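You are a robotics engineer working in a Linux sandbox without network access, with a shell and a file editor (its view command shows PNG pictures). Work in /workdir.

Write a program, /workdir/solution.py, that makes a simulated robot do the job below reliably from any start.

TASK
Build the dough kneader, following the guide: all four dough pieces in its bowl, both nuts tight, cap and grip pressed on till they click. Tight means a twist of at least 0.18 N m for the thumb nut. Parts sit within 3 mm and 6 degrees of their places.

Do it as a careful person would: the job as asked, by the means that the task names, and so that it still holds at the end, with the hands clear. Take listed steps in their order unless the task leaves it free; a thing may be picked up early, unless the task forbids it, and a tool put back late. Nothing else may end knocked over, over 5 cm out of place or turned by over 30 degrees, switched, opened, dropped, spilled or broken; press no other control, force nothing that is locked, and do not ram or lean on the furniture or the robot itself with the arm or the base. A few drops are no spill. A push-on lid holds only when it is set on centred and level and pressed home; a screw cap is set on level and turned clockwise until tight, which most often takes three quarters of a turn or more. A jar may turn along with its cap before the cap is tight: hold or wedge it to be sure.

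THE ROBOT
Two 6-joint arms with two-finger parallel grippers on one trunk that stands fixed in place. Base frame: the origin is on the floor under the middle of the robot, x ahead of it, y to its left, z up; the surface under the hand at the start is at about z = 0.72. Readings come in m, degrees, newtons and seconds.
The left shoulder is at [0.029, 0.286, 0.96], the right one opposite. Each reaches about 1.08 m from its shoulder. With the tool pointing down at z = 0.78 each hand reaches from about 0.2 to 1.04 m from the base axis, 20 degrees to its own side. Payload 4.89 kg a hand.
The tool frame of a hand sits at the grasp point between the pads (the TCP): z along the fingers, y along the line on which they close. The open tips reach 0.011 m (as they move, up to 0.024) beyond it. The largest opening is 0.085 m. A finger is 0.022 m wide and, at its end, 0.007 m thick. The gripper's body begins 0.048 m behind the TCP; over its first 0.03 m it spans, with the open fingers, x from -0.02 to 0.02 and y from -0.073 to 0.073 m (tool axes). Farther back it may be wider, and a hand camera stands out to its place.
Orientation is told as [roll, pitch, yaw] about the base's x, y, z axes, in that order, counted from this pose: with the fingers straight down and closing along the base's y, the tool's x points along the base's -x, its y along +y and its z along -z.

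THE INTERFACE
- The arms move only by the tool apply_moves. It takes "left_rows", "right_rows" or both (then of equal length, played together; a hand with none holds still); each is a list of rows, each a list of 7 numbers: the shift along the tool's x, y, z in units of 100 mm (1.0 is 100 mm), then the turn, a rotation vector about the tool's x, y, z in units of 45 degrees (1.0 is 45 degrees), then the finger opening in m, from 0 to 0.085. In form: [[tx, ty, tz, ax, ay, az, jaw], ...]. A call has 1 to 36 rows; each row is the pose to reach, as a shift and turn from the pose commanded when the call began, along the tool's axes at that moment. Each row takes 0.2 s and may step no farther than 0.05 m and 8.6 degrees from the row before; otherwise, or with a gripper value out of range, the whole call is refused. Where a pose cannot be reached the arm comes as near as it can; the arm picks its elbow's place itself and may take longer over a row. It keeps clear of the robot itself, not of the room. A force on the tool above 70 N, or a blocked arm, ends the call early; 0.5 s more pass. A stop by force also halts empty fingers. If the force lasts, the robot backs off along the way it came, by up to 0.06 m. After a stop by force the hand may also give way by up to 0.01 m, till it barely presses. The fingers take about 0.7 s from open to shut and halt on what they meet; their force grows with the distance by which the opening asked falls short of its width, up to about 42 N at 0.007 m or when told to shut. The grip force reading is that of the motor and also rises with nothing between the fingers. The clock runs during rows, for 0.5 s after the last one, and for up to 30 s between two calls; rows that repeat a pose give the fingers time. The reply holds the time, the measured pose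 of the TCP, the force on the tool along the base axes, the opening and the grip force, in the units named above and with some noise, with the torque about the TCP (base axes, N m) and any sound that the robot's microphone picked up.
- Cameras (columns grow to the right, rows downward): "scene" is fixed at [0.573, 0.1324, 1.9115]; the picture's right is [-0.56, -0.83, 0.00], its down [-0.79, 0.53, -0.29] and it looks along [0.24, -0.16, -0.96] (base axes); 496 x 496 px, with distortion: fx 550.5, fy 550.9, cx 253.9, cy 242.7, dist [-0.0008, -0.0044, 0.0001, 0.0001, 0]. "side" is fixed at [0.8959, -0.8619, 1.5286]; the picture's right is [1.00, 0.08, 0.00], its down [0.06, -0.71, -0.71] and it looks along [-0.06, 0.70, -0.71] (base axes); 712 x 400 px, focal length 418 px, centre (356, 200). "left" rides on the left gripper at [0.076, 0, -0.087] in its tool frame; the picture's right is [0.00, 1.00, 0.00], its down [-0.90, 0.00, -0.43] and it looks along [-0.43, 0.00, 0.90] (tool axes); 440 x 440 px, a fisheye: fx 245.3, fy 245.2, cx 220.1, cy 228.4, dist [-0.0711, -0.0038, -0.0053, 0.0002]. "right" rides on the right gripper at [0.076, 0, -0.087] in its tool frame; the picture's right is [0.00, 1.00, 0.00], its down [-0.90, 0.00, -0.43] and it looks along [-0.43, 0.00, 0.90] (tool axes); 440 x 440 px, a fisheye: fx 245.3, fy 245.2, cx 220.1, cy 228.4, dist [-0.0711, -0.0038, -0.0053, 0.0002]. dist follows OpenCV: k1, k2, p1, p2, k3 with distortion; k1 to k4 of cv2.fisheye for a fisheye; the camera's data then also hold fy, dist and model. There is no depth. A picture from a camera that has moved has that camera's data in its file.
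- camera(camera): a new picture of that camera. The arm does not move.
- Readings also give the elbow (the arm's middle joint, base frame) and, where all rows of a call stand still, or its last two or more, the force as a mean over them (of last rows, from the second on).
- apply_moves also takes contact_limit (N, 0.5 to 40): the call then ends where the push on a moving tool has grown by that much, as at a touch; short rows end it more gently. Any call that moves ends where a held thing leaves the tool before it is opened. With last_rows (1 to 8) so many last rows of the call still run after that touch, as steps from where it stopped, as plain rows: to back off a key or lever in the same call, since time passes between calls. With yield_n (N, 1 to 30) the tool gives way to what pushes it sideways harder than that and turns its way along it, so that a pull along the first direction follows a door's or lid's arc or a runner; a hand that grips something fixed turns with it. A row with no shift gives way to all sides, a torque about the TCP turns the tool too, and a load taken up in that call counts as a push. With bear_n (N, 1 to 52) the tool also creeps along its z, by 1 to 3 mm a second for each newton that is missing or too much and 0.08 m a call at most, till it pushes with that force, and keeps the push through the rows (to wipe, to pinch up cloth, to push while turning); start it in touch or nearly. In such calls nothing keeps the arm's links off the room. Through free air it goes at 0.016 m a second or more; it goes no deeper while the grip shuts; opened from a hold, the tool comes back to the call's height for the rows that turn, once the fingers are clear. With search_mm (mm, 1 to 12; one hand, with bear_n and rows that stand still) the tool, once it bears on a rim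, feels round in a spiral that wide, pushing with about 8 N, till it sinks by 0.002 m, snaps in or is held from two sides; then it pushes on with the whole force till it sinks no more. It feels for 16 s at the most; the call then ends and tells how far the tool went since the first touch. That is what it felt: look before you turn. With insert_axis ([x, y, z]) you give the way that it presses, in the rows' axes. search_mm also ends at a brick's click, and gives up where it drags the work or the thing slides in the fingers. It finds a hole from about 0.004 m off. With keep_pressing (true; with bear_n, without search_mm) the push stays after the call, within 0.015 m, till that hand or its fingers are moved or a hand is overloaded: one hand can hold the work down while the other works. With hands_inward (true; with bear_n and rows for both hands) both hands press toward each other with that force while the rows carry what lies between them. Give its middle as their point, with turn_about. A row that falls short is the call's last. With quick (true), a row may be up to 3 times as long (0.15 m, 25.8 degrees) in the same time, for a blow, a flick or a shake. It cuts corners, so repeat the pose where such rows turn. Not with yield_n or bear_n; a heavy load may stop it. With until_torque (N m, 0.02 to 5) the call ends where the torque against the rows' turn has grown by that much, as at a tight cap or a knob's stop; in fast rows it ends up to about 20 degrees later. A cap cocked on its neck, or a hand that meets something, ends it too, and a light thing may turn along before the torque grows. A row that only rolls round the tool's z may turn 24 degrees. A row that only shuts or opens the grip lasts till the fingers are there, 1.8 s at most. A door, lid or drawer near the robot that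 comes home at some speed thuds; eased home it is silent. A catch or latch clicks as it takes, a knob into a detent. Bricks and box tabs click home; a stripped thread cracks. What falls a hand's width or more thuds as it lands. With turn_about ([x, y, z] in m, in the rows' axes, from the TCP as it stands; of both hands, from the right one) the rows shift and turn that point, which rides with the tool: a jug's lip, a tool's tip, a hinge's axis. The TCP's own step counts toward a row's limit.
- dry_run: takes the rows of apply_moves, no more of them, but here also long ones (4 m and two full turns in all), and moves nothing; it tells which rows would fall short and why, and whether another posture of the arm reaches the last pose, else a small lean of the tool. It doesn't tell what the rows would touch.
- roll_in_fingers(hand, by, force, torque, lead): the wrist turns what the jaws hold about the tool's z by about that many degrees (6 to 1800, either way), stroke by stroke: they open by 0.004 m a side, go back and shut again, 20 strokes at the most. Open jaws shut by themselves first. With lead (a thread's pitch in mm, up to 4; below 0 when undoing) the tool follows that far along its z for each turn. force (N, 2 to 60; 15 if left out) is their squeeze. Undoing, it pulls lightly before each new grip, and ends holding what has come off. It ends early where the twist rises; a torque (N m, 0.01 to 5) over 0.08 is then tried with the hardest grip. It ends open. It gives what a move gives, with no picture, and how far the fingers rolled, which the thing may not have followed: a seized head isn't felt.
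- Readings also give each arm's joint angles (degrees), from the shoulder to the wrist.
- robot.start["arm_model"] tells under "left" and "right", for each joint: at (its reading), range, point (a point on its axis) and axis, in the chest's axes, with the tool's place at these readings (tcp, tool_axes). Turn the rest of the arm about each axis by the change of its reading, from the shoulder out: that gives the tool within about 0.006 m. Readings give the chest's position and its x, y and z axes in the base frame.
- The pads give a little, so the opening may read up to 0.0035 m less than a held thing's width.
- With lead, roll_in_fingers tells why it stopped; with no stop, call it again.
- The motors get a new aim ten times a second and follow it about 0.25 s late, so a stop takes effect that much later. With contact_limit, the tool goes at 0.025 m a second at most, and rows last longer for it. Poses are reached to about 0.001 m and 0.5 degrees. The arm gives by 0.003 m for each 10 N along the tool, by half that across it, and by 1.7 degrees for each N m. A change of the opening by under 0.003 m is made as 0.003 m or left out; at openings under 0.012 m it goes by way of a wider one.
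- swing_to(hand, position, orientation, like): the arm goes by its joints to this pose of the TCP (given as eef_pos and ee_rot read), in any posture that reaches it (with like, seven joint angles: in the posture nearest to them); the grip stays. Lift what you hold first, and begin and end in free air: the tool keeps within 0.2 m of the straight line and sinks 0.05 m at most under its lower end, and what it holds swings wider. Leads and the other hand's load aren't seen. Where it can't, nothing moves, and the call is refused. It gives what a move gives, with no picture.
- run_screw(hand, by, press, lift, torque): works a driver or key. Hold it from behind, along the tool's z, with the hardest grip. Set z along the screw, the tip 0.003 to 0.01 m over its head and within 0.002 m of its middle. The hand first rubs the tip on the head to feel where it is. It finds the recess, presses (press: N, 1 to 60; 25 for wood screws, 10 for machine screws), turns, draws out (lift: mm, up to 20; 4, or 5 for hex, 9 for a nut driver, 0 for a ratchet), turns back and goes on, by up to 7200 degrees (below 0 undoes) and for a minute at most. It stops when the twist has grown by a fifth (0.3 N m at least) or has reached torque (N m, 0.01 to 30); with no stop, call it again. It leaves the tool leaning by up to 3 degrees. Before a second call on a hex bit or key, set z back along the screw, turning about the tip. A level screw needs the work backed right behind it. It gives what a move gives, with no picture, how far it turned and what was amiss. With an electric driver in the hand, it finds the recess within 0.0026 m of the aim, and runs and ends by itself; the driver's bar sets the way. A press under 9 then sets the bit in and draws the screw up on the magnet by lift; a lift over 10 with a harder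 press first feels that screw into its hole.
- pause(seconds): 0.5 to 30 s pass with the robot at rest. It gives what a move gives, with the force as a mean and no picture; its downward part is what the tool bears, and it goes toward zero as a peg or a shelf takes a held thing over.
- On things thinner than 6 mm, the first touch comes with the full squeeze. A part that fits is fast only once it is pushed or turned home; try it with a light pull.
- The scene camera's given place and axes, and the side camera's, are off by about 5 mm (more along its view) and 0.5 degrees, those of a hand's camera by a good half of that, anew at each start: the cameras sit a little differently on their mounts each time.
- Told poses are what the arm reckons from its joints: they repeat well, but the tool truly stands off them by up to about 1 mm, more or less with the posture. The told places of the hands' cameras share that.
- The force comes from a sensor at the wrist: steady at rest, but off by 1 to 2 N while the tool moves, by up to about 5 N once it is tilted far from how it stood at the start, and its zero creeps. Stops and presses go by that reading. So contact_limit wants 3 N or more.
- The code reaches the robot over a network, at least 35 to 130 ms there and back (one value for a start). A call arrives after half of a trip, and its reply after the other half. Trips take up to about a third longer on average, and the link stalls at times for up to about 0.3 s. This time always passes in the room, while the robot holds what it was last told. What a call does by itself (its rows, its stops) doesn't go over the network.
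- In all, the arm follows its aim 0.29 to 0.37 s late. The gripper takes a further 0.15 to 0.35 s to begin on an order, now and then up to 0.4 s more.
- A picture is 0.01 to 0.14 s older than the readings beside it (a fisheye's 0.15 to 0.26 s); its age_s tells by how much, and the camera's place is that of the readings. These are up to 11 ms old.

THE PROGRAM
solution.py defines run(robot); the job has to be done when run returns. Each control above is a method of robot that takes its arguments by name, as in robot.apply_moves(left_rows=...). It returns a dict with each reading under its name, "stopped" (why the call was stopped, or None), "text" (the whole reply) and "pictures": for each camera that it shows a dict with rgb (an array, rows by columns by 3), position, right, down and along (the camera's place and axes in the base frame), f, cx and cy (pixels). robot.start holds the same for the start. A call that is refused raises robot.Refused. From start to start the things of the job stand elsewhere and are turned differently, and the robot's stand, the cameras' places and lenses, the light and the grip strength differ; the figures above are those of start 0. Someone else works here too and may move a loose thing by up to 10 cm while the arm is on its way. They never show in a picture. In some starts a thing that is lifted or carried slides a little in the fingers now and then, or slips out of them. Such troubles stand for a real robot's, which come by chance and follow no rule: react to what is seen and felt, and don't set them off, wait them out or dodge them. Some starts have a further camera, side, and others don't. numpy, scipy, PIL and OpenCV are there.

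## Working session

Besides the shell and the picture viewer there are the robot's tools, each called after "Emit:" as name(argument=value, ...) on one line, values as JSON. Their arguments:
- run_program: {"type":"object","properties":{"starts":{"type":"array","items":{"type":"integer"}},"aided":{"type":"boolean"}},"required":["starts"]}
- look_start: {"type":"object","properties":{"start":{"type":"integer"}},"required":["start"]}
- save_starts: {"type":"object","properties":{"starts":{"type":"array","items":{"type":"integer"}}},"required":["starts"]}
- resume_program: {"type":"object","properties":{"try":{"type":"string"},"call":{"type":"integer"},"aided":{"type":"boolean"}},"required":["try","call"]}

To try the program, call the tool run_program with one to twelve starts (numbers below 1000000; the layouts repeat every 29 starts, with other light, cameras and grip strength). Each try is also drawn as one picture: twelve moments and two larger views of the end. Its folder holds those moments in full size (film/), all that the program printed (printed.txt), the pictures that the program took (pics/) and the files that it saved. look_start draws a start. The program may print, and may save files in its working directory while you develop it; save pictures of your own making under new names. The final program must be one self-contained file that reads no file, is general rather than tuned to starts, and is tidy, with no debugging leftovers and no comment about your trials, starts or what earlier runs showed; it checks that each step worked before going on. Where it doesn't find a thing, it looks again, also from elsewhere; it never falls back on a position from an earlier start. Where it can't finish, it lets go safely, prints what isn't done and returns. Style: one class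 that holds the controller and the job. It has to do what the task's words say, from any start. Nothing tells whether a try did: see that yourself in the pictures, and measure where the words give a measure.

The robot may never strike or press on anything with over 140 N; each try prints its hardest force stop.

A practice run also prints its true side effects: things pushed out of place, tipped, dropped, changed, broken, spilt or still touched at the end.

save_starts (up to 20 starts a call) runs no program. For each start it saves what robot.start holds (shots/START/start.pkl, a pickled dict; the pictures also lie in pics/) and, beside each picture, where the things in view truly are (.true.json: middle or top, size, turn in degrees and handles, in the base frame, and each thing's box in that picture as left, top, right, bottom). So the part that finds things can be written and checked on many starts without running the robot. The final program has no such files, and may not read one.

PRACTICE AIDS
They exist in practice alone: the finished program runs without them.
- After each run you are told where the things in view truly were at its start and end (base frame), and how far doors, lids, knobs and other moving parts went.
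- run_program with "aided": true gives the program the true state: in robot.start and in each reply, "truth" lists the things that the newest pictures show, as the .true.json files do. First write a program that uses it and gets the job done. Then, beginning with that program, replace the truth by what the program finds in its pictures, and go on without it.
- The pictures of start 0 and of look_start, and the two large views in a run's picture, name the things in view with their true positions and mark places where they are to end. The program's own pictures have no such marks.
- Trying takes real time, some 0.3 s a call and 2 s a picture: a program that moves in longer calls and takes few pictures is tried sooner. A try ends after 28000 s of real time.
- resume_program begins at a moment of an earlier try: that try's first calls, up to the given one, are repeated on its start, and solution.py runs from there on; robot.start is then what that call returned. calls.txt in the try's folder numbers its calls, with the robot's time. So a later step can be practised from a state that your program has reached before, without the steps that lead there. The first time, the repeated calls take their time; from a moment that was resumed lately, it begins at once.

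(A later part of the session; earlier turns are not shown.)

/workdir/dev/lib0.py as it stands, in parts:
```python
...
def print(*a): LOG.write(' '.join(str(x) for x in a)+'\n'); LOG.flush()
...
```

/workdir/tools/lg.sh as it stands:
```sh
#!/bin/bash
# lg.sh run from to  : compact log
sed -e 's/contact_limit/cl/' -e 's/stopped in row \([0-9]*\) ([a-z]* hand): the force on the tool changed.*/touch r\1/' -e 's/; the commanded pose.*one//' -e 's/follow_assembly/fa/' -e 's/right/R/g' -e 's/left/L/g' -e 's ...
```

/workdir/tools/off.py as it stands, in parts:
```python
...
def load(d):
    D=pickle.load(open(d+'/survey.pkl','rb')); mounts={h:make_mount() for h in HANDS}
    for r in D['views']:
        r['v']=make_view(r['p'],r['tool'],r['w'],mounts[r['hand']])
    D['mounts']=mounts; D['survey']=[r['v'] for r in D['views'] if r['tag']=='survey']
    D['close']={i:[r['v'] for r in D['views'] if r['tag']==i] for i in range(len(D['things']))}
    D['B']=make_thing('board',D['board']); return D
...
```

```bash
cd /workdir; tools/lg.sh 014_start7 "== advance bush" "zzzz" | head -70
```

```text
== advance bush call 401 t 1215 cpu 85 pics 123
   views till # 407
  inspect R bush  True 0.50 at [671.7 -636.9 731.0] lean 179.3 yaw -0 | minus truth [1.7 0.1 1.0] tilt 180 yaw -1.0
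  > pick R bush
  > glance R bush
   # 409 camera
     fit glance bush match 0.48 score 86 moved [-0.0 -0.0 0.0] rot [-0.   0.  -0.1]
   # 410 1238s R=13 cl=5 [697.5 -622.1 768.1] [-0.5, 45.5, 29.7] F [0.1, -0.1, 1.5] w 33.6 f 0.0  
   # 411 1240s R=7 cl=5 [683.8 -629.9 752.4] [-1.2, 45.5, 28.7] F [0.5, -0.1, 0.9] w 33.6 f 0.0  
   # 412 1241s R=3 cl=3 [682.3 -629.4 751.2] [-0.5, 45.5, 29.2] F [0.0, 0.0, 1.2] w 33.6 f 0.1  
   # 413 1243s R=4 [682.3 -629.4 751.4] [-0.5, 45.5, 29.7] F [0.1, 0.1, 1.9] w 31.9 f 32.7  
   # 414 1245s R=4 [682.3 -629.4 751.3] [-0.5, 45.5, 29.7] F [0.4, 0.2, 1.6] w 33.3 f 0.1  
   # 415 1247s R=4 [697.2 -622.5 767.9] [-0.5, 45.5, 29.2] F [-0.2, -0.2, 0.4] w 33.3 f 0.1  
  SETBACK the fingers missed the bush
== advance bush call 415 t 1247 cpu 89 pics 127
   views till # 422
  inspect R bush  True 0.49 at [671.2 -636.3 731.2] lean 178.7 yaw 0 | minus truth [1.2 -0.3 1.2] tilt 180 yaw 0.0
  > pick R bush
  > glance R bush
   # 425 camera
     fit glance bush match 0.48 score 86 moved [-0.2 -0.2 0.0] rot [-0.   0.  -0.2]
   # 426 1274s R=13 cl=5 [696.6 -620.5 767.6] [-0.5, 46.1, 29.8] F [0.0, 0.3, 0.6] w 32.8 f 0.0  
   # 427 1276s R=7 cl=5 [683.2 -629.8 752.3] [-0.5, 46.6, 29.3] F [0.1, 0.1, 1.0] w 32.8 f 0.1  
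   # 428 1278s R=3 cl=3 [683.3 -629.5 751.4] [-1.3, 46.1, 29.2] F [0.2, 0.1, 1.1] w 32.8 f 0.2  
     TRUTH moved bush [-15.0 -10.0 0.0] to [655.0 -646.0 730.0] 11.0 180
   # 429 1280s R=4 [683.1 -629.3 752.7] [-1.3, 46.2, 29.2] F [1.7, 0.7, 4.1] w 0.0 f 22.6  
   # 430 1282s R=4 [683.1 -629.2 751.6] [-1.4, 46.2, 29.2] F [1.1, 0.2, 0.6] w 32.8 f 0.1  
   # 431 1283s R=4 [696.4 -620.6 767.5] [-0.6, 46.2, 29.7] F [-0.7, 0.1, 0.6] w 32.8 f 0.0  
  SETBACK the fingers missed the bush
== advance bush call 431 t 1283 cpu 92 pics 131
   views till # 438
  inspect R bush  False 0.49 at [671.2 -636.3 731.2] lean 178.7 yaw 0 | minus truth [16.2 9.7 1.2] tilt 180 yaw 12.0
   high views till # 446
   views till # 453
  inspect R bush  True 0.46 at [656.1 -645.4 731.3] lean 179.1 yaw -0 | minus truth [1.1 0.6 1.3] tilt 180 yaw 12.0
  > pick R bush
  > glance R bush
   # 456 camera
     fit glance bush match 0.50 score 115 moved [-0.1 0.1 0.0] rot [-0.   0.  -0.1]
   # 457 1342s R=6 cl=5 [670.9 -619.7 767.6] [0.5, 45.9, 59.9] F [-0.6, -0.1, 0.9] w 33.3 f 0.1  
   # 458 1344s R=6 cl=5 [665.1 -631.9 754.8] [0.2, 45.5, 60.2] F [-0.6, 0.0, 0.9] w 33.3 f 0.1  
   # 459 1345s R=3 cl=3 [663.3 -631.8 753.2] [0.6, 45.9, 60.5] F [-0.6, -0.5, 1.4] w 33.3 f 0.0  
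     TRUTH moved bush [-6.0 -10.0 0.0] to [649.0 -656.0 730.0] 8.0 180
   # 460 1348s R=4 [664.1 -631.2 755.1] [0.3, 46.1, 59.9] F [0.3, 1.5, 4.8] w 0.0 f 22.8  
   # 461 1350s R=4 [664.2 -631.0 755.2] [0.5, 46.0, 60.0] F [-0.8, 0.1, 0.9] w 32.8 f 0.1  
   # 462 1351s R=3 [670.4 -621.2 765.7] [1.2, 45.7, 61.0] F [-0.5, 0.0, 0.3] w 32.8 f 0.0  
  SETBACK the fingers missed the bush
== advance bush call 462 t 1351 cpu 102 pics 142
   views till # 469
  inspect R bush  False 0.46 at [656.1 -645.4 731.3] lean 179.1 yaw -0 | minus truth [7.1 11.6 1.3] tilt 180 yaw 7.0
   high views till # 477
   views till # 484
  inspect R bush  True 0.51 at [650.2 -657.0 731.3] lean 178.9 yaw -0 | minus truth [1.2 -0.0 1.3] tilt 180 yaw 7.0
  > pick R bush
  > glance R bush
   # 486 camera
     fit glance bush match 0.58 score 152 moved [-0.1 0.1 0.0] rot [ 0.  -0.   0.5]
   # 487 1409s R=5 cl=5 [651.1 -685.4 768.5] [-1.3, 44.1, -91.2] F [1.5, -1.5, -0.4] w 32.8 f 0.2  
   # 488 1411s R=7 cl=5 [650.0 -670.8 753.6] [-0.7, 44.3, -90.7] F [1.5, -1.6, -0.8] w 32.8 f 0.0  
   # 489 1412s R=4 cl=3 [650.6 -669.6 752.8] [-1.3, 44.1, -91.7] F [1.9, -2.0, -0.7] w 32.8 f 0.1  
     TRUTH moved bush [2.0 19.0 0.0] to [651.0 -638.0 730.0] 1.0 180
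   # 490 1414s R=4 [650.7 -669.8 753.2] [-1.3, 44.2, -91.7] F [1.1, -3.2, 2.8] w 0.0 f 22.8  
   # 491 1417s R=4 [650.7 -669.9 753.3] [-1.3, 44.1, -91.7] F [1.7, -2.2, -1.0] w 32.8 f 0.1  
   # 492 1418s R=4 [650.2 -684.7 767.2] [-1.3, 44.1, -91.2] F [1.5, -1.2, -1.4] w 32.8 f 0.1  
  SETBACK the fingers missed the bush
== advance bush call 492 t 1418 cpu 113 pics 153
   views till # 498
  inspect R bush  False 0.51 at [650.2 -657.0 731.3] lean 178.9 yaw -0 | minus truth [0.2 -20.0 1.3] tilt 180 yaw 1.0
   high views till # 506
   views till # 512
```

```bash
cd /workdir; tools/lg.sh 014_start11 "== advance cap" "zzzz" | head -120
```

```text
== advance cap call 477 t 1456 cpu 98 pics 143
   views till # 483
  inspect R cap  True 0.70 at [682.6 -412.7 737.5] lean 0.0 yaw -2 | minus truth [-0.4 0.3 1.5] tilt 0 yaw 103.0
  > pick R cap
  > glance R cap
   # 485 camera
     fit glance cap match 0.68 score 69 moved [0.1 0.0 0.0] rot [ 0.   0.  -0.4]
   # 486 1477s R=6 cl=5 [682.4 -413.1 776.5] [-0.3, -0.2, -17.2] F [0.3, 0.0, 1.3] w 33.5 f 0.0  
   # 487 1479s R=6 cl=5 [682.2 -412.9 758.8] [0.2, -0.3, -17.2] F [0.1, -0.3, 1.3] w 33.5 f 0.1  
   # 488 1480s R=4 cl=3 [683.0 -412.3 756.9] [-0.1, 0.3, -17.2] F [0.1, 0.4, 1.4] w 33.5 f 0.1  
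   # 489 1482s R=4 [683.1 -412.3 757.0] [-0.1, 0.3, -17.2] F [0.1, 0.4, 1.4] w 21.7 f 32.7  
   # 490 1484s R=5 cl=20 [683.1 -412.4 771.4] [-0.1, 0.3, -17.2] F [0.3, 0.9, 0.9] w 21.7 f 32.9  
  > insert R
  > check_hold R
   # 493 camera
     fit check_hold cap match 0.46 score 21 moved [-0.0 -0.0 -0.0] rot [ 0.  0. -0.]
     fit check_hold cap match 0.47 score 22 moved [0.1 0.0 -0.2] rot [ 0.2  0.6 -0. ]
     fit check_hold cap match 0.47 score 23 moved [1.3 0.3 1.0] rot [-0.1 -0.2  0. ]
     fit check_hold cap match 0.04 score -22 moved [0.2 0.0 0.1] rot [-0. -0.  0.]
     fit check_hold cap match 0.26 score 2 moved [-0.6 -0.2 -0.4] rot [ 0.  0. -0.]
     held at [798.3 -48.8 912.6] lean 0.5 yaw 30 | minus truth [-0.7 -0.8 0.6] tilt 1 yaw 135.0
   # 494 1492s R=2 cl=5 [798.9 -48.7 931.4] [0.1, 0.6, 15.5] F [0.1, 0.1, 0.9] w 21.7 f 32.7  
   # 495 1494s R=5 cl=4 [798.7 -48.8 921.0] [0.1, 0.6, 15.5] F [0.4, 0.2, 0.8] w 21.7 f 32.4  
   # 496 1497s R=12 cl=4 [798.2 -48.9 910.5] [0.4, 0.2, 15.5] F [0.4, 0.4, 2.1] w 21.7 f 32.9 STOP touch r11
   # 497 1500s R=12 bear_n=26 [799.7 -48.4 908.3] [0.4, -0.5, 15.6] F [-0.8, -0.8, 24.6] w 21.7 f 32.3  heard: snap
   # 498 1502s R=8 [799.5 -48.4 908.3] [0.4, -0.4, 15.5] F [-0.1, -0.3, 13.1] w 21.7 f 32.7  
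  > let_go R
   # 499 1505s R=4 [799.5 -48.4 908.3] [0.4, -0.4, 15.5] F [0.0, 0.2, 1.4] w 33.5 f 0.1  
   # 500 1506s R=4 [797.9 -48.6 921.0] [0.1, 0.0, 15.5] F [0.3, 0.3, 0.9] w 33.5 f 0.0  
== advance cap call 500 t 1506 cpu 100 pics 148
   views till # 506
  > fa R cap
     fit fa base match 0.62 score 3643 moved [-0.1 0.1 0.1] rot [ 0.1  0.4 -0.1]
  inspect R cap placed True 0.62 at [799.0 -49.0 889.7] lean 1.0 yaw 30 | minus truth [-1.0 -0.0 0.7] tilt 1 yaw 135.0
  in_place cap True [0.9 0.2 1.3] fast True
== advance grip call 506 t 1518 cpu 101 pics 151
   views till # 515
  inspect L grip  True 0.54 at [764.9 449.7 732.7] lean 86.0 yaw -58 | minus truth [-0.1 0.7 0.7] tilt 85 yaw 113.0
  > pick L grip
  > glance L grip
   # 517 camera
     fit glance grip match 0.53 score 62 moved [-0.0 0.1 0.0] rot [-0.   0.4  0. ]
   # 518 1549s L=5 cl=5 [733.1 430.6 769.8] [0.0, -40.9, 31.5] F [0.3, -0.6, 1.1] w 38.4 f 0.1  
   # 519 1552s L=9 cl=5 [748.5 438.8 747.8] [0.3, -41.3, 31.4] F [-0.2, -0.8, 0.2] w 38.4 f 0.1  
   # 520 1553s L=4 cl=3 [749.8 441.1 746.1] [-0.6, -41.0, 31.9] F [0.6, -0.4, 0.1] w 38.4 f 0.0  
   # 521 1555s L=4 [749.2 440.6 746.6] [-0.6, -41.0, 31.9] F [0.4, -0.3, 0.7] w 26.0 f 33.1  
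   # 522 1557s L=5 cl=20 [749.4 440.6 761.7] [-0.6, -41.0, 31.9] F [0.5, -0.8, 0.3] w 26.0 f 32.6  
  > set_down L
  > check_hold L
   # 526 camera
     fit check_hold grip match 0.48 score 44 moved [0.0 0.0 -0.0] rot [-0. -0. -0.]
     fit check_hold grip match 0.49 score 45 moved [-0.1 -0.0 -0.0] rot [-0.6 -0.  -0. ]
     fit check_hold grip match 0.45 score 37 moved [-0.4 -0.0 0.3] rot [-0.5 -0.  -0. ]
     fit check_hold grip match 0.38 score 23 moved [-0.3 -0.0 0.1] rot [0.5 0.  0. ]
     fit check_hold grip match 0.36 score 21 moved [-0.5 -0.0 0.1] rot [0.6 0.  0. ]
     held at [523.7 -129.7 761.2] lean 0.1 yaw -90 | minus truth [-0.3 0.3 0.2] tilt 1 yaw 27.0
   # 527 1570s L=2 cl=5 [536.3 -129.5 780.3] [-0.2, 45.1, 0.3] F [-2.0, -1.4, 1.4] w 26.0 f 32.6  
   # 528 1572s L=7 cl=4 [536.9 -129.0 765.1] [-0.2, 45.1, 0.3] F [-1.7, -1.2, 1.4] w 26.0 f 32.5  
   # 529 1574s L=6 cl=3 [536.8 -128.9 760.9] [-0.2, 45.1, 0.3] F [-1.7, -1.4, 0.2] w 26.0 f 33.0  
  > let_go L
   # 530 1576s L=4 [536.8 -129.0 761.0] [0.4, 44.8, 0.7] F [-1.8, -1.8, 0.7] w 37.5 f 0.0  
   # 531 1578s L=6 [557.1 -129.0 781.8] [0.4, 44.8, 0.7] F [-2.3, -1.8, -0.2] w 37.5 f 0.1  
== advance grip call 531 t 1578 cpu 104 pics 156
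   views till # 539
  inspect R grip  True 0.46 at [522.8 -129.1 741.9] lean 0.0 yaw -91 | minus truth [-1.2 -0.1 0.9] tilt 0 yaw 27.0
  > pick R grip
  > glance R grip
   # 542 camera
     fit glance grip match 0.44 score 41 moved [0.4 0.2 0.0] rot [0.  0.  0.4]
   # 543 1606s R=6 cl=5 [522.4 -128.8 795.1] [0.0, -0.3, 14.3] F [-0.1, 0.1, 1.2] w 38.4 f 0.1  
   # 544 1609s R=8 cl=5 [522.7 -129.2 767.8] [0.4, 0.1, 14.3] F [0.2, 0.2, 0.8] w 38.4 f 0.0  
   # 545 1610s R=3 cl=3 [523.4 -129.3 766.6] [-0.3, 0.1, 13.8] F [0.0, -0.1, 0.9] w 38.4 f 0.1  
   # 546 1612s R=4 [523.4 -129.2 766.7] [-0.3, 0.1, 13.8] F [0.2, -0.1, 1.3] w 26.4 f 32.9  
   # 547 1614s R=5 cl=20 [523.0 -129.5 781.1] [-0.3, 0.1, 13.8] F [0.3, 0.3, 0.8] w 26.4 f 33.4  
  > insert R
  > check_hold R
   # 549 camera
     fit check_hold grip match 0.29 score 8 moved [0.0 0.0 0.0] rot [-0. -0. -0.]
     fit check_hold grip match 0.38 score 22 moved [0.5 0.1 0.2] rot [-0.2 -0.1 -0. ]
     fit check_hold grip match 0.37 score 21 moved [1.6 0.4 1.2] rot [-1.2 -0.3 -0. ]
     fit check_hold grip match 0.29 score 8 moved [2.4 0.6 1.7] rot [-2.5 -0.6 -0. ]
     fit check_hold grip match 0.11 score -27 moved [-0.1 -0.0 -0.1] rot [0.2 0.  0. ]
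     held at [799.7 -108.5 938.3] lean 0.5 yaw -90 | minus truth [-0.3 -0.5 0.3] tilt 0 yaw 28.0
   # 550 1620s R=2 cl=5 [799.8 -109.5 963.2] [-0.4, 0.3, 14.8] F [0.3, 0.5, 0.7] w 26.4 f 32.9  
   # 551 1621s R=5 cl=4 [798.3 -109.6 951.9] [0.0, -0.1, 14.8] F [0.4, 0.5, 1.2] w 26.4 f 33.2  
   # 552 1626s R=20 cl=4 [799.0 -110.5 927.2] [-0.4, 0.3, 14.8] F [0.3, 0.2, 2.6] w 26.4 f 33.0 STOP touch r20
     TRUTH moved crank [0.0 2.0 -2.0] to [800.0 -78.0 881.0] -88.0 10
     TRUTH moved cap [0.0 3.0 2.0] to [800.0 -47.0 891.0] 134.0 6
   # 553 1629s R=12 bear_n=26 [800.6 -112.7 914.6] [-0.2, -0.2, 14.7] F [1.3, -7.4, 23.6] w 27.3 f 32.6  heard: snap, pop
   # 554 1632s R=8 [800.4 -112.2 914.5] [-0.2, 0.0, 14.7] F [0.2, -5.6, 12.9] w 27.3 f 32.7  
  > let_go R
     TRUTH moved grip [0.0 0.0 3.0] to [801.0 -111.0 897.0] 30.0 7
   # 555 1634s R=4 [800.2 -112.5 915.5] [0.0, 0.0, 14.8] F [0.1, 0.1, 0.9] w 38.1 f 0.2  
   # 556 1636s R=6 [798.9 -110.5 937.5] [-0.3, 0.4, 14.8] F [0.2, 0.3, 0.4] w 38.1 f 0.2  
== advance grip call 556 t 1636 cpu 106 pics 161
   views till # 562
  > fa R grip
     fit fa base match 0.60 score 3193 moved [0.2 -0.0 -0.1] rot [ 0.  -0.1  0.1]
  inspect R grip placed True 0.36 at [800.7 -111.0 895.9] lean 5.0 yaw -13 | minus truth [-0.3 0.0 -1.1] tilt 7 yaw 30.0
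  in_place grip False [ 2.3 -6.3  5. ] fast True
  > pick R grip
  > glance R grip
   # 564 camera
     fit glance grip match 0.52 score 47 moved [0.4 0.2 0.0] rot [ 0. -0. -0.]
   # 565 1656s R=6 cl=5 [799.1 -115.4 948.6] [4.7, -2.4, 17.0] F [0.2, 0.3, 1.0] w 38.4 f 0.2  
   # 566 1658s R=8 cl=5 [800.7 -113.6 921.7] [4.3, -2.7, 17.0] F [-0.1, 0.1, 0.7] w 38.4 f 0.0  
   # 567 1660s R=3 cl=3 [800.3 -112.9 920.2] [4.0, -2.3, 17.0] F [0.3, 0.3, 0.6] w 38.4 f 0.1  
   # 568 1662s R=4 [800.2 -113.0 920.2] [4.0, -2.3, 17.0] F [0.7, -0.3, 0.7] w 26.4 f 32.9  
     TRUTH moved crank [0.0 0.0 15.0] to [801.0 -78.0 897.0] -88.0 7
     TRUTH moved cap [0.0 0.0 15.0] to [800.0 -48.0 905.0] 134.0 7
   # 569 1664s R=5 cl=20 [800.7 -112.8 935.8] [3.9, -2.3, 17.0] F [0.6, 0.5, -0.2] w 26.4 f 32.1  
  > insert R
     TRUTH moved crank [-1.0 -1.0 25.0] to [800.0 -79.0 922.0] -89.0 2
     TRUTH moved cap [0.0 0.0 22.0] to [800.0 -48.0 927.0] 133.0 2
  > check_hold R
   # 571 camera
     fit check_hold grip match 0.31 score 11 moved [0.0 0.0 0.0] rot [-0.  0. -0.]
     fit check_hold grip match 0.42 score 31 moved [0.7 0.2 0.7] rot [ 0.6 -1.1  0. ]
     fit check_hold grip match 0.35 score 18 moved [0.2 0.0 0.5] rot [-2.1  3.6 -0. ]
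     fit check_hold grip match 0.32 score 12 moved [1.0 0.3 1.1] rot [-2.6  4.5 -0. ]
```

```bash
cd /workdir; tools/lg.sh 014_start5 "== advance crank" "zzzz" | grep -v "fit fa\|fit check" | head -120
```

```text
== advance crank call 593 t 1663 cpu 152 pics 190
   views till # 599
  inspect R crank  True 0.51 at [664.7 -292.5 747.4] lean 1.1 yaw 44 | minus truth [-2.3 0.5 0.4] tilt 0 yaw 44.0
  > pick R crank
  > glance R crank
   # 601 camera
     fit glance crank match 0.60 score 197 moved [-0.8 -0.9 0.0] rot [ 0. -0.  0.]
   # 602 1682s R=6 cl=5 [643.3 -313.3 775.7] [1.1, -0.2, -136.2] F [-0.8, 0.7, 0.3] w 37.7 f 0.0  
   # 603 1684s R=6 cl=5 [642.5 -313.7 758.4] [1.2, 0.5, -135.6] F [-0.9, -0.1, 0.4] w 37.7 f 0.1  
   # 604 1686s R=3 cl=3 [642.8 -313.9 757.3] [0.8, 0.2, -135.7] F [-0.1, 0.8, 0.6] w 37.7 f 0.0  
   # 605 1687s R=4 [642.8 -313.8 756.2] [0.8, 0.2, -135.7] F [-0.6, 0.3, 0.8] w 25.9 f 37.0  
   # 606 1689s R=5 cl=20 [642.8 -313.8 771.8] [0.8, 0.2, -135.7] F [-0.5, 0.5, -1.2] w 25.9 f 36.6  
  > insert R
  > check_hold R
   # 609 camera
     held at [742.5 -122.3 921.1] lean 0.2 yaw -176 | minus truth [-1.5 -0.3 -0.9] tilt 1 yaw -176.0
   # 610 1697s R=2 cl=5 [777.6 -119.9 931.1] [-0.5, 0.5, 4.4] F [-0.4, 0.0, -1.1] w 25.9 f 36.6  
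   # 611 1699s R=5 cl=4 [777.5 -120.0 919.9] [-0.5, 0.5, 3.9] F [-0.5, 0.1, -0.2] w 25.9 f 36.6  
   # 612 1704s R=22 cl=4 [778.3 -119.4 892.8] [-0.5, 0.4, 4.4] F [-0.3, 0.4, 0.8] w 25.9 f 36.1 STOP touch r22
  > let_go R
     TRUTH moved crank [-1.0 0.0 -3.0] to [746.0 -122.0 881.0] -176.0 6
   # 613 1706s R=4 [778.2 -119.4 892.8] [-0.5, 0.4, 4.4] F [-0.4, 0.2, 0.4] w 38.4 f 0.2  
   # 614 1708s R=4 [778.5 -119.3 911.9] [-0.5, 0.4, 4.4] F [-0.3, 0.3, -0.4] w 38.4 f 0.0  
== advance crank call 614 t 1708 cpu 154 pics 195
   views till # 620
  > fa R crank
  inspect R crank placed True 0.56 at [744.2 -122.6 881.0] lean 6.2 yaw -176 | minus truth [-1.8 -0.6 0.0] tilt 6 yaw -176.0
  in_place crank True [1.2 1.5 6.2] fast False
== advance cap call 620 t 1719 cpu 155 pics 198
   views till # 626
  inspect R cap  True 0.66 at [728.8 -512.2 736.7] lean 0.0 yaw 2 | minus truth [-2.2 -0.2 0.7] tilt 0 yaw -109.0
  > pick R cap
  > glance R cap
   # 628 camera
     fit glance cap match 0.65 score 63 moved [0.3 -0.1 0.0] rot [ 0.  -0.   0.3]
   # 629 1737s R=6 cl=5 [728.7 -512.3 775.3] [0.2, 0.4, -13.2] F [-0.6, 0.4, 0.4] w 33.6 f 0.1  
   # 630 1738s R=6 cl=5 [728.9 -512.0 758.4] [-0.2, -0.1, -13.2] F [-0.5, 0.1, 0.2] w 33.6 f 0.0  
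   # 631 1740s R=4 cl=3 [729.0 -512.0 755.1] [-0.2, -0.1, -13.2] F [-0.6, 0.2, 0.7] w 33.6 f 0.1  
   # 632 1742s R=4 [729.0 -512.1 755.2] [0.3, 0.0, -13.2] F [-0.4, 0.2, 0.7] w 21.6 f 36.1  
   # 633 1744s R=5 cl=20 [728.7 -512.0 770.6] [0.3, 0.0, -13.2] F [0.0, 0.5, -0.3] w 21.6 f 37.4  
  > insert R
  > check_hold R
   # 635 camera
     held at [775.3 -119.4 909.9] lean 0.4 yaw 34 | minus truth [-1.7 -0.4 -0.1] tilt 0 yaw -78.0
   # 636 1749s R=2 cl=5 [775.5 -120.3 930.6] [-0.3, -0.2, 19.2] F [-0.7, 0.1, -0.4] w 21.6 f 37.0  
   # 637 1751s R=5 cl=4 [775.2 -120.4 918.9] [0.4, 0.1, 18.7] F [0.0, 0.4, 0.3] w 21.6 f 36.7  
   # 638 1754s R=11 cl=4 [775.8 -119.8 908.5] [-0.1, 0.3, 18.8] F [0.0, 0.1, 1.5] w 21.6 f 37.1 STOP touch r10
   # 639 1757s R=12 bear_n=26 [776.5 -120.2 908.1] [-0.2, -0.4, 18.8] F [-1.4, 0.2, 26.2] w 21.6 f 37.2  
   # 640 1759s R=9 [776.0 -120.0 908.4] [-0.1, -0.1, 18.7] F [0.4, 0.2, 12.0] w 21.6 f 37.0  
  > let_go R
   # 641 1762s R=4 [776.0 -119.9 908.5] [-0.1, -0.1, 18.7] F [-0.2, 0.3, 0.4] w 33.6 f 0.0  
   # 642 1763s R=4 [776.0 -120.8 922.6] [0.1, 0.4, 18.7] F [0.0, 0.3, 0.1] w 33.6 f 0.1  
== advance cap call 642 t 1763 cpu 157 pics 203
   views till # 648
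  > fa R cap
  inspect R cap placed True 0.58 at [775.6 -119.5 889.7] lean 1.2 yaw 34 | minus truth [-1.4 0.5 -0.3] tilt 1 yaw -78.0
  in_place cap True [0.6 0.8 1.4] fast False
  > fasten R cap
   # 650 1781s R=2 cl=5 [775.9 -119.3 942.9] [-0.7, 0.3, 18.9] F [0.1, 0.5, 0.3] w 0.0 f 29.1  
   # 651 1783s R=8 cl=5 [776.0 -118.5 923.7] [-0.2, 0.1, 18.4] F [0.2, 0.4, 0.2] w 0.0 f 28.8  
   # 652 1785s R=8 cl=4 [776.1 -119.2 919.9] [-0.2, 0.2, 18.9] F [-0.3, -0.1, 1.4] w 0.0 f 27.1 STOP touch r8
   # 653 1788s R=12 bear_n=30 [777.0 -119.0 918.3] [-0.3, -0.5, 18.9] F [-2.9, 0.2, 30.1] w 0.0 f 27.4  heard: snap
   # 654 1791s R=9 [775.9 -119.2 937.3] [-0.2, 0.1, 18.9] F [0.2, 0.1, 0.1] w 0.0 f 28.2  
== advance cap call 654 t 1791 cpu 158 pics 206
   views till # 660
  > fa R cap
  inspect R cap placed True 0.60 at [775.6 -120.0 888.4] lean 0.6 yaw 34 | minus truth [-1.4 -0.0 -0.6] tilt 0 yaw -78.0
  in_place cap True [ 0.2 -0.2  1.1] fast True
== advance grip call 660 t 1802 cpu 160 pics 209
   views till # 667
  inspect L grip  True 0.56 at [903.2 223.4 741.3] lean 85.3 yaw -94 | minus truth [0.2 -0.6 0.3] tilt 85 yaw -84.0
  > pick L grip
  > glance L grip
   # 669 camera
     fit glance grip match 0.57 score 67 moved [-0.1 0.1 0.0] rot [0.  0.4 0. ]
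   # 670 1827s L=5 cl=5 [896.2 223.5 787.3] [0.4, 4.8, -3.5] F [-0.3, 0.0, 2.1] w 38.4 f 0.1  
   # 671 1829s L=7 cl=5 [895.0 223.6 765.1] [-0.2, 4.8, -3.6] F [-0.3, 0.7, 2.6] w 38.4 f 0.0  
   # 672 1830s L=4 cl=3 [893.9 224.7 762.4] [-0.2, 4.8, -3.6] F [-0.6, 0.5, 2.2] w 38.4 f 0.0  
   # 673 1833s L=4 [893.9 224.7 762.5] [-0.1, 4.8, -3.6] F [-0.5, 0.7, 2.2] w 26.4 f 37.0  
   # 674 1834s L=5 cl=20 [893.7 224.5 777.3] [-0.2, 4.8, -3.6] F [-0.5, 0.0, 1.4] w 26.4 f 37.3  
  > set_down L
  > check_hold L
   # 677 camera
     held at [522.4 -132.9 752.8] lean 86.9 yaw -135 | minus truth [-0.6 0.1 0.8] tilt 86 yaw -129.0
   # 678 1844s L=2 cl=5 [516.9 -126.2 773.4] [-0.2, 4.9, -45.0] F [0.3, 1.2, 1.3] w 26.4 f 36.6  
   # 679 1846s L=7 cl=4 [516.9 -125.5 756.1] [-0.2, 4.9, -45.0] F [-0.1, 0.1, 1.5] w 26.4 f 36.7  
   # 680 1847s L=5 cl=3 [516.9 -125.4 753.5] [-0.2, 4.9, -45.0] F [0.0, 0.3, 2.5] w 26.4 f 37.1  
  > let_go L
   # 681 1849s L=4 [517.0 -125.8 752.6] [0.2, 5.2, -45.0] F [-0.3, 0.7, 2.1] w 37.9 f 0.2  
   # 682 1851s L=5 [518.0 -127.5 778.3] [0.2, 5.2, -45.0] F [-0.2, 0.2, 1.9] w 37.9 f 0.1  
== advance grip call 682 t 1851 cpu 162 pics 214
   views till # 690
  inspect R grip  True 0.40 at [521.8 -132.3 732.6] lean 85.1 yaw -136 | minus truth [-2.2 -0.3 0.6] tilt 85 yaw -127.0
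  > pick R grip
  > glance R grip
   # 692 camera
     fit glance grip match 0.53 score 60 moved [0.1 -0.5 0.0] rot [0.  0.1 0. ]
   # 693 1877s R=6 cl=5 [496.1 -105.3 769.6] [0.1, -40.1, -45.7] F [-1.3, 0.2, 1.1] w 38.4 f 0.1  
   # 694 1879s R=9 cl=5 [508.8 -118.5 748.6] [0.1, -40.1, -46.2] F [-1.4, 0.5, 0.8] w 38.4 f 0.1  
   # 695 1881s R=4 cl=3 [509.7 -119.9 746.7] [0.1, -40.1, -45.7] F [-1.6, 0.1, 0.7] w 38.4 f 0.1  
   # 696 1883s R=4 [509.7 -119.8 746.6] [0.1, -40.1, -45.7] F [-1.5, 0.2, 0.6] w 25.9 f 36.7  
   # 697 1884s R=5 cl=20 [509.9 -119.9 761.4] [0.1, -40.1, -45.7] F [-1.6, 0.1, -0.1] w 25.9 f 37.5  
  > set_down R
  > check_hold R
   # 700 camera
     held at [705.0 -503.1 767.1] lean 0.5 yaw -105 | minus truth [-1.0 -0.1 -2.9] tilt 2 yaw -43.0
   # 701 1894s R=2 cl=5 [719.7 -506.7 792.3] [0.1, 45.5, -15.0] F [1.4, 1.3, -0.9] w 25.9 f 36.5  
   # 702 1896s R=7 cl=4 [719.7 -507.2 775.2] [0.9, 45.7, -14.5] F [1.4, 1.4, -0.4] w 25.9 f 37.0  
   # 703 1898s R=5 cl=3 [720.0 -506.1 772.3] [0.2, 45.6, -14.5] F [1.4, 1.1, -1.3] w 25.9 f 36.8  
  > let_go R
     TRUTH moved grip [1.0 2.0 -4.0] to [708.0 -500.0 750.0] -43.0 0
   # 704 1899s R=4 [720.0 -506.1 772.3] [0.2, 45.6, -14.5] F [1.6, 1.1, -1.0] w 37.7 f 0.1  
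   # 705 1901s R=5 [738.5 -510.7 791.2] [0.2, 45.6, -14.5] F [1.1, 1.2, -1.6] w 37.7 f 0.2  
== advance grip call 705 t 1901 cpu 164 pics 219
   views till # 711
  inspect R grip  True 0.51 at [705.8 -500.4 750.6] lean 0.0 yaw -0 | minus truth [-2.2 -0.4 0.6] tilt 0 yaw -43.0
  > pick R grip
  > glance R grip
   # 714 camera
     fit glance grip match 0.52 score 56 moved [-0.1 0.5 0.0] rot [-0. -0.  0.]
```

```bash
cd /workdir; grep -H "heard" runs/*/log.txt | cut -c1-260 | sed -e 's/ T \[[^]]*\]//' | tail -40
```

```text
runs/009_start3/log.txt:still{'bear_n': 15} right 499.2 [0.8185, -0.1003, 0.9076] [-0.6, 0.0, 89.9] F [-3.8, -4.5, 15.6] w 0.0216 41.6 None | heard: snap
runs/014_start0/log.txt:   # 453 1357s right=12 bear_n=26 [741.6 -53.7 903.2] [-1.4, -2.8, 25.5] F [-3.6, -2.4, 24.0] w 21.6 f 41.9  heard: snap
runs/014_start0/log.txt:   # 509 1487s right=12 bear_n=26 [679.6 -28.8 908.8] [-1.3, -2.9, 25.6] F [-7.1, 2.2, 25.7] w 26.3 f 41.6  heard: pop, snap
runs/014_start11/log.txt:   # 497 1500s right=12 bear_n=26 [799.7 -48.4 908.3] [0.4, -0.5, 15.6] F [-0.8, -0.8, 24.6] w 21.7 f 32.3  heard: snap
runs/014_start11/log.txt:   # 553 1629s right=12 bear_n=26 [800.6 -112.7 914.6] [-0.2, -0.2, 14.7] F [1.3, -7.4, 23.6] w 27.3 f 32.6  heard: snap, pop
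runs/014_start26/log.txt:   # 569 1599s right=12 bear_n=26 [848.2 -113.9 909.2] [0.1, -0.3, -30.5] F [-2.2, -0.9, 25.8] w 21.8 f 39.7  heard: snap
runs/014_start26/log.txt:   # 623 1717s right=12 bear_n=26 [850.1 -178.6 919.7] [0.1, 0.5, 14.4] F [-1.1, -7.3, 25.1] w 26.5 f 39.5  heard: pop
runs/014_start26/log.txt:   # 637 1751s right=12 bear_n=30 [850.0 -176.9 939.9] [-0.1, -0.2, 14.9] F [-2.8, -3.1, 30.3] w 0.0 f 28.3  heard: snap
runs/014_start3/log.txt:   # 490 1402s right=12 bear_n=26 [825.7 -100.3 908.7] [0.0, -0.2, 15.3] F [-2.7, 2.0, 25.9] w 21.9 f 41.4  heard: snap
runs/014_start3/log.txt:   # 558 1552s right=12 bear_n=26 [829.1 -165.8 916.7] [0.4, -0.8, 14.7] F [1.0, -4.0, 24.6] w 26.7 f 41.5  heard: pop, snap
runs/014_start5/log.txt:   # 653 1788s right=12 bear_n=30 [777.0 -119.0 918.3] [-0.3, -0.5, 18.9] F [-2.9, 0.2, 30.1] w 0.0 f 27.4  heard: snap
runs/014_start5/log.txt:   # 725 1944s right=12 bear_n=26 [713.3 -122.4 914.3] [-0.5, -0.1, 18.8] F [-11.3, 0.4, 24.7] w 25.9 f 36.6  heard: snap, pop
```

```bash
cd /workdir; for s in 0 3 5 26; do echo "--- $s"; tools/lg.sh 014_start$s "== advance grip" "zzzz" | grep -v "fit fa\|fit check" | tail -22; done
```

```text
--- 0
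   # 503 1472s R=5 cl=20 [625.9 -270.6 781.3] [0.1, 0.0, -1.7] F [0.2, 0.0, -0.7] w 26.3 f 41.6  
  > insert R
  > check_hold R
   # 505 camera
     held at [680.5 -28.2 931.8] lean 2.7 yaw 26 | minus truth [1.5 0.8 -0.2] tilt 3 yaw -173.0
   # 506 1477s R=2 cl=5 [677.2 -31.4 958.9] [-1.3, -2.7, 25.6] F [0.2, -0.1, -0.2] w 26.3 f 41.3  
   # 507 1479s R=5 cl=4 [678.3 -31.2 948.0] [-1.1, -3.1, 25.6] F [-0.2, 0.1, -0.1] w 26.3 f 42.3  
   # 508 1484s R=20 cl=4 [679.0 -30.9 920.3] [-1.1, -2.6, 25.6] F [1.4, -1.1, 0.5] w 26.3 f 41.8  
     TRUTH moved crank [2.0 0.0 -3.0] to [713.0 -42.0 876.0] 155.0 13
     TRUTH moved cap [2.0 -2.0 2.0] to [740.0 -55.0 888.0] -7.0 10
   # 509 1487s R=12 bear_n=26 [679.6 -28.8 908.8] [-1.3, -2.9, 25.6] F [-7.1, 2.2, 25.7] w 26.3 f 41.6  heard: pop, snap
   # 510 1490s R=9 [679.6 -29.2 908.9] [-1.2, -3.0, 25.6] F [-2.9, 1.4, 12.4] w 26.3 f 42.0  
  > let_go R
     TRUTH moved grip [0.0 1.0 3.0] to [682.0 -28.0 891.0] -177.0 11
   # 511 1492s R=4 [679.2 -28.7 909.9] [-1.2, -3.0, 25.6] F [0.0, -0.1, -0.4] w 38.4 f 0.1  
   # 512 1494s R=5 [678.8 -31.1 931.1] [-0.8, -2.7, 25.5] F [-0.1, -0.2, -0.7] w 38.4 f 0.1  
== advance grip call 512 t 1494 cpu 101 pics 151
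   views till # 518
  > fa R grip
  inspect R grip placed True 0.59 at [681.5 -27.2 891.3] lean 10.7 yaw -97 | minus truth [-0.5 0.8 0.3] tilt 11 yaw -177.0
  in_place grip True [ 1.8 -5.5  8. ] fast True
END call 519 t 1512 cpu 103 pics 154
--- 3
   # 551 1536s R=4 [532.4 -132.8 766.3] [0.1, -0.3, 15.2] F [-0.1, 0.5, 1.2] w 26.5 f 41.5  
   # 552 1537s R=5 cl=20 [532.0 -132.9 781.2] [0.1, -0.3, 15.2] F [0.3, 0.9, -0.2] w 26.5 f 41.7  
  > insert R
  > check_hold R
   # 554 camera
     held at [828.1 -163.9 938.9] lean 0.3 yaw -0 | minus truth [1.1 0.1 0.9] tilt 1 yaw 161.0
   # 555 1543s R=2 cl=5 [827.9 -163.9 962.7] [0.1, -0.3, 15.2] F [-0.1, 1.2, 0.5] w 26.5 f 41.9  
   # 556 1545s R=5 cl=4 [827.1 -163.9 950.6] [-0.4, -0.1, 15.2] F [-0.1, 0.7, 0.8] w 26.5 f 41.6  
   # 557 1549s R=20 cl=4 [827.6 -163.9 925.9] [0.1, -0.3, 14.7] F [0.3, 0.5, 2.3] w 26.5 f 42.0 STOP touch r20
     TRUTH moved crank [0.0 0.0 -3.0] to [825.0 -132.0 880.0] -85.0 10
     TRUTH moved cap [0.0 2.0 2.0] to [823.0 -101.0 891.0] -29.0 7
   # 558 1552s R=12 bear_n=26 [829.1 -165.8 916.7] [0.4, -0.8, 14.7] F [1.0, -4.0, 24.6] w 26.7 f 41.5  heard: pop, snap
   # 559 1555s R=8 [829.2 -165.3 916.8] [0.4, -0.6, 14.7] F [0.3, -3.5, 14.3] w 26.7 f 41.4  
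  > let_go R
   # 560 1558s R=4 [829.1 -165.6 917.2] [0.6, -0.6, 14.7] F [0.1, 1.0, 0.8] w 38.1 f 0.0  
   # 561 1560s R=6 [827.7 -163.5 939.7] [0.1, -0.5, 14.7] F [0.4, 0.7, -0.2] w 38.1 f 0.0  
== advance grip call 561 t 1560 cpu 106 pics 161
   views till # 567
  > fa R grip
  inspect R grip placed True 0.60 at [829.1 -165.2 896.9] lean 7.5 yaw -7 | minus truth [1.1 -1.2 0.9] tilt 8 yaw 165.0
  in_place grip True [ 2.  -5.5  7.5] fast True
END call 568 t 1577 cpu 107 pics 164
--- 5
   # 719 1930s R=5 cl=20 [705.9 -499.9 790.1] [-0.1, -0.4, -15.3] F [-0.6, 0.3, -0.1] w 25.9 f 36.8  
  > insert R
  > check_hold R
   # 721 camera
     held at [713.9 -124.6 938.3] lean 0.6 yaw 34 | minus truth [-1.1 -0.6 -0.7] tilt 1 yaw -9.0
   # 722 1934s R=2 cl=5 [715.4 -123.2 961.5] [-0.5, 0.1, 18.7] F [-0.8, 0.3, -0.3] w 25.9 f 36.9  
   # 723 1936s R=5 cl=4 [714.7 -123.3 949.7] [-0.5, 0.1, 18.7] F [-0.3, 0.7, 0.2] w 25.9 f 36.8  
   # 724 1941s R=20 cl=4 [714.5 -123.5 926.0] [-0.5, 0.1, 18.7] F [-0.1, 0.8, 1.9] w 25.9 f 36.8 STOP touch r20
     TRUTH moved crank [2.0 1.0 -2.0] to [748.0 -121.0 881.0] -177.0 10
     TRUTH moved cap [3.0 1.0 3.0] to [779.0 -119.0 892.0] -80.0 5
   # 725 1944s R=12 bear_n=26 [713.3 -122.4 914.3] [-0.5, -0.1, 18.8] F [-11.3, 0.4, 24.7] w 25.9 f 36.6  heard: snap, pop
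   # 726 1946s R=8 [713.4 -122.7 914.4] [-0.4, 0.0, 18.8] F [-9.2, 0.4, 13.0] w 25.9 f 36.6  
  > let_go R
     TRUTH moved grip [-1.0 0.0 3.0] to [714.0 -123.0 897.0] -10.0 7
   # 727 1949s R=4 [712.7 -123.1 915.7] [-0.5, 0.2, 18.7] F [-0.2, 0.4, 0.1] w 38.4 f 0.1  
   # 728 1951s R=6 [714.7 -123.3 938.4] [-0.5, 0.2, 18.7] F [-0.6, 0.2, -0.2] w 38.4 f 0.2  
== advance grip call 728 t 1951 cpu 166 pics 224
   views till # 734
  > fa R grip
  inspect R grip placed True 0.47 at [712.4 -123.6 896.6] lean 6.7 yaw -88 | minus truth [-1.6 -0.6 -0.4] tilt 7 yaw -10.0
  in_place grip True [ 1.1 -4.4  6.8] fast True
END call 735 t 1968 cpu 168 pics 227
--- 26
  > let_go R
   # 625 1722s R=4 [849.6 -178.6 921.3] [0.2, 0.6, 14.4] F [0.3, -0.6, 0.4] w 38.1 f 0.0  
   # 626 1724s R=6 [849.1 -176.6 941.5] [-0.2, 1.2, 14.4] F [-0.1, -0.6, 0.2] w 38.1 f 0.0  
== advance grip call 626 t 1724 cpu 116 pics 177
   views till # 632
  > fa R grip
  inspect R grip placed True 0.55 at [849.2 -179.1 898.6] lean 7.3 yaw -1 | minus truth [0.2 -0.1 1.6] tilt 7 yaw 44.0
  in_place grip True [ 1.3 -4.3  7.4] fast False
  > fasten R grip
   # 634 1743s R=2 cl=5 [849.3 -175.7 966.5] [-0.1, -0.1, 14.8] F [0.3, -0.5, 0.1] w 0.0 f 28.8  
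   # 635 1745s R=8 cl=5 [849.7 -176.8 945.7] [-0.1, -0.1, 14.8] F [0.4, -0.5, 0.4] w 0.0 f 28.6  
   # 636 1748s R=7 cl=4 [849.3 -176.7 942.3] [0.0, 0.3, 14.8] F [0.3, -0.2, 2.2] w 0.0 f 28.4  
     TRUTH moved grip [1.0 1.0 -3.0] to [849.0 -179.0 893.0] 43.0 9
   # 637 1751s R=12 bear_n=30 [850.0 -176.9 939.9] [-0.1, -0.2, 14.9] F [-2.8, -3.1, 30.3] w 0.0 f 28.3  heard: snap
     TRUTH moved grip [0.0 0.0 3.0] to [849.0 -179.0 896.0] 44.0 8
   # 638 1753s R=8 [849.1 -176.0 958.1] [0.0, 0.4, 14.8] F [0.5, -0.4, 0.1] w 0.0 f 28.5  
== advance grip call 638 t 1753 cpu 118 pics 180
   views till # 644
  > fa R grip
  inspect R grip placed True 0.60 at [849.4 -178.3 897.4] lean 7.7 yaw -3 | minus truth [0.4 0.7 1.4] tilt 8 yaw 44.0
  in_place grip True [ 1.8 -5.2  7.7] fast True
END call 645 t 1770 cpu 119 pics 183
```

```bash
cd /workdir; ls v | head -80; ls runs | head -40; ls runs/014_start5/film
```

```text
a.png
b.png
c.png
d.png
m.png
m_bush.png
m_cap.png
m_dough.png
m_grip.png
m_nut.png
003_start1
004_start3
005_start24
005_start5
006_start3
007_start3
008_start3
009_start3
010_start3
011_start29
011_start30
012_start29
012_start30
012_start31
012_start34
012_start36
012_start38
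012_start40
012_start43
012_start44
012_start52
012_start53
012_start55
013_start0
013_start11
013_start3
013_start7
014_start0
014_start11
014_start26
014_start3
014_start5
014_start7
00_0s.png
01_45s.png
02_101s.png
03_180s.png
04_268s.png
05_434s.png
06_600s.png
07_922s.png
08_1079s.png
09_1328s.png
10_1694s.png
11_1968s.png
```

```bash
cd /workdir; cat > /tmp/tr.py <<'E'
import pickle,sys
def views(run):
    f=open(f'/workdir/runs/{run}/views.pkl','rb'); out=[]
    while True:
        try: out.append(pickle.load(f))
        except EOFError: return out
if __name__=='__main__':
  for run in sys.argv[2:]:
    print(run); last=None
    for v in views(run):
        s=[(t['name'][-6:],[round(1000*c) for c in t['centre']],t['tilt'],t['yaw']) for t in v['truth'] or [] if t['name'] in sys.argv[1].split(',') and t['centre'][2]>0.79]
        if s!=last and len(s)>=2: print(v['n'],v['tag'],s); last=s
E
python /tmp/tr.py "crank arm,red cap,dough paddle,wooden grip" 014_start5 014_start3 | tail -60
```

```text
014_start5
609 check_hold [('paddle', [777, -120, 821], 0, 4.0), ('nk arm', [744, -122, 922], 1, -176.0)]
616 None [('paddle', [777, -120, 821], 1, 4.0), ('nk arm', [746, -122, 881], 6, -176.0)]
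635 check_hold [('paddle', [777, -120, 821], 1, 4.0), ('nk arm', [746, -122, 881], 6, -176.0), ('ed cap', [777, -119, 910], 0, -78.0)]
644 None [('paddle', [777, -120, 821], 0, 4.0), ('nk arm', [747, -122, 882], 6, -176.0), ('ed cap', [777, -120, 890], 1, -78.0)]
656 None [('paddle', [777, -120, 821], 0, 4.0), ('nk arm', [747, -122, 883], 1, -176.0), ('ed cap', [777, -120, 889], 0, -78.0)]
721 check_hold [('paddle', [777, -120, 821], 0, 4.0), ('nk arm', [747, -122, 883], 1, -176.0), ('ed cap', [777, -120, 889], 0, -78.0), ('n grip', [715, -124, 939], 1, -9.0)]
730 None [('paddle', [778, -120, 821], 0, 3.0), ('nk arm', [747, -122, 882], 7, -177.0), ('ed cap', [777, -120, 891], 6, -80.0), ('n grip', [714, -123, 897], 7, -10.0)]
014_start3
458 check_hold [('paddle', [822, -100, 821], 2, -88.0), ('nk arm', [825, -132, 923], 0, -88.0)]
465 None [('paddle', [823, -100, 821], 2, -88.0), ('nk arm', [826, -133, 881], 7, -88.0)]
486 check_hold [('paddle', [823, -100, 821], 2, -88.0), ('nk arm', [826, -133, 881], 7, -88.0), ('ed cap', [823, -101, 912], 0, -23.0)]
495 None [('paddle', [822, -100, 821], 1, -88.0), ('nk arm', [824, -132, 883], 2, -88.0), ('ed cap', [823, -102, 889], 1, -23.0)]
517 check_hold [('paddle', [822, -100, 821], 1, -88.0), ('nk arm', [824, -132, 883], 3, -88.0), ('ed cap', [823, -102, 889], 1, -23.0)]
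554 check_hold [('paddle', [822, -100, 821], 1, -88.0), ('nk arm', [824, -132, 883], 3, -88.0), ('ed cap', [823, -102, 889], 1, -23.0), ('n grip', [827, -164, 938], 1, 161.0)]
563 None [('paddle', [822, -100, 821], 1, -85.0), ('nk arm', [825, -132, 881], 8, -85.0), ('ed cap', [823, -101, 891], 6, -29.0), ('n grip', [828, -164, 896], 8, 165.0)]
```

```bash
cd /workdir; ls runs/003_start1/pics | head -30; ls start0/pics pics; ls runs/006_start3/pics | head -40; sed -n 1,41p dev/e1.py
```

```text
000_left.json
000_left.png
000_right.json
000_right.png
000_scene.json
000_scene.png
000_side.json
000_side.png
pics:

start0/pics:
000_left.json
000_left.png
000_right.json
000_right.png
000_scene.json
000_scene.png
000_side.json
000_side.png
000_left.json
000_left.png
000_right.json
000_right.png
000_scene.json
000_scene.png
000_side.json
000_side.png
035_scene.json
035_scene.png
037_scene.json
037_scene.png
039_scene.json
039_scene.png
040_side.json
040_side.png
042_scene.json
042_scene.png
044_scene.json
044_scene.png
048_scene.json
048_scene.png
057_scene.json
057_scene.png
059_scene.json
059_scene.png
060_left.json
060_left.png
062_scene.json
062_scene.png
067_scene.json
067_scene.png
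068_left.json
068_left.png
070_scene.json
070_scene.png
073_scene.json
073_scene.png
080_right.json
080_right.png
def run(robot):
    b=B(robot)
    print([m for m in dir(robot) if not m.startswith('_')])
    T={}
    for t in robot.start['truth']: T.setdefault(t['name'],[]).append(np.array(t['centre']))
    print(robot.start['truth'])
    h='right'
    b.go('left',[0.5,0.4,1.05],rpy(0,0,0))
    r=b.go(h,[0.7,-0.3,1.0],rpy(0,0,0))
    print(r['text']); print(r.keys())
    for y in (-0.18,-0.02):
      for z in (1.0,0.92):
        r=b.look(h,[1.08,y,z-0.1],0.2,0,-20)
    print(r['text']); print(r.keys())
    b.go(h,[0.75,-0.3,1.0],rpy(0,0,0))
    for n in ['brass bush','red cap','crank arm','cross bar']:
        c=T[n][0]
        b.go(h,c+[0,0,0.06],rpy(0,0,0)); b.call('camera',camera=h)
    c=T['thumb nut'][0]
    b.go(h,c+[0,0,0.2],rpy(0,0,0))
    b.go(h,c+[0,0,0.04],rpy(0,0,0)); b.call('camera',camera=h)
    b.go(h,c+[0,0,0.2],rpy(0,0,0))
    c=T['dough paddle'][0]
    b.go(h,c+[0,0,0.14],rpy(0,0,0)); b.call('camera',camera=h)
    b.go(h,c+[-0.04,0,0.06],rpy(0,0,0)); b.call('camera',camera=h)
    b.go(h,c+[-0.04,0,0.16],rpy(0,0,0))
    c=T['kneader base'][0]
    b.go(h,c+[0,0,0.14],rpy(0,0,0)); b.call('camera',camera=h)
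    b.go(h,c+[0,-0.105,0.1],rpy(0,0,0)); b.call('camera',camera=h)
    b.go(h,c+[-0.03,-0.105,0.06],rpy(0,0,0)); b.call('camera',camera=h)
    b.go(h,c+[-0.03,-0.105,0.16],rpy(0,0,0))
    b.go(h,[0.6,-0.4,1.05],rpy(0,0,0))
    h='left'
    c=T['kneader bowl'][0]
    b.go(h,c+[0,0,0.12],rpy(0,0,0)); b.call('camera',camera=h)
    c=T['wooden grip'][0]
    b.go(h,c+[0,0,0.15],rpy(0,0,0)); b.call('camera',camera=h)
    b.go(h,c+[0,0,0.04],rpy(0,0,90)); b.call('camera',camera=h)
    b.go(h,c+[0,0,0.04],rpy(0,0,0)); b.call('camera',camera=h)
    b.go(h,c+[0,0,0.04],rpy(0,0,-90)); b.call('camera',camera=h)
    b.go(h,c+[0,0,0.15],rpy(0,0,0))
```

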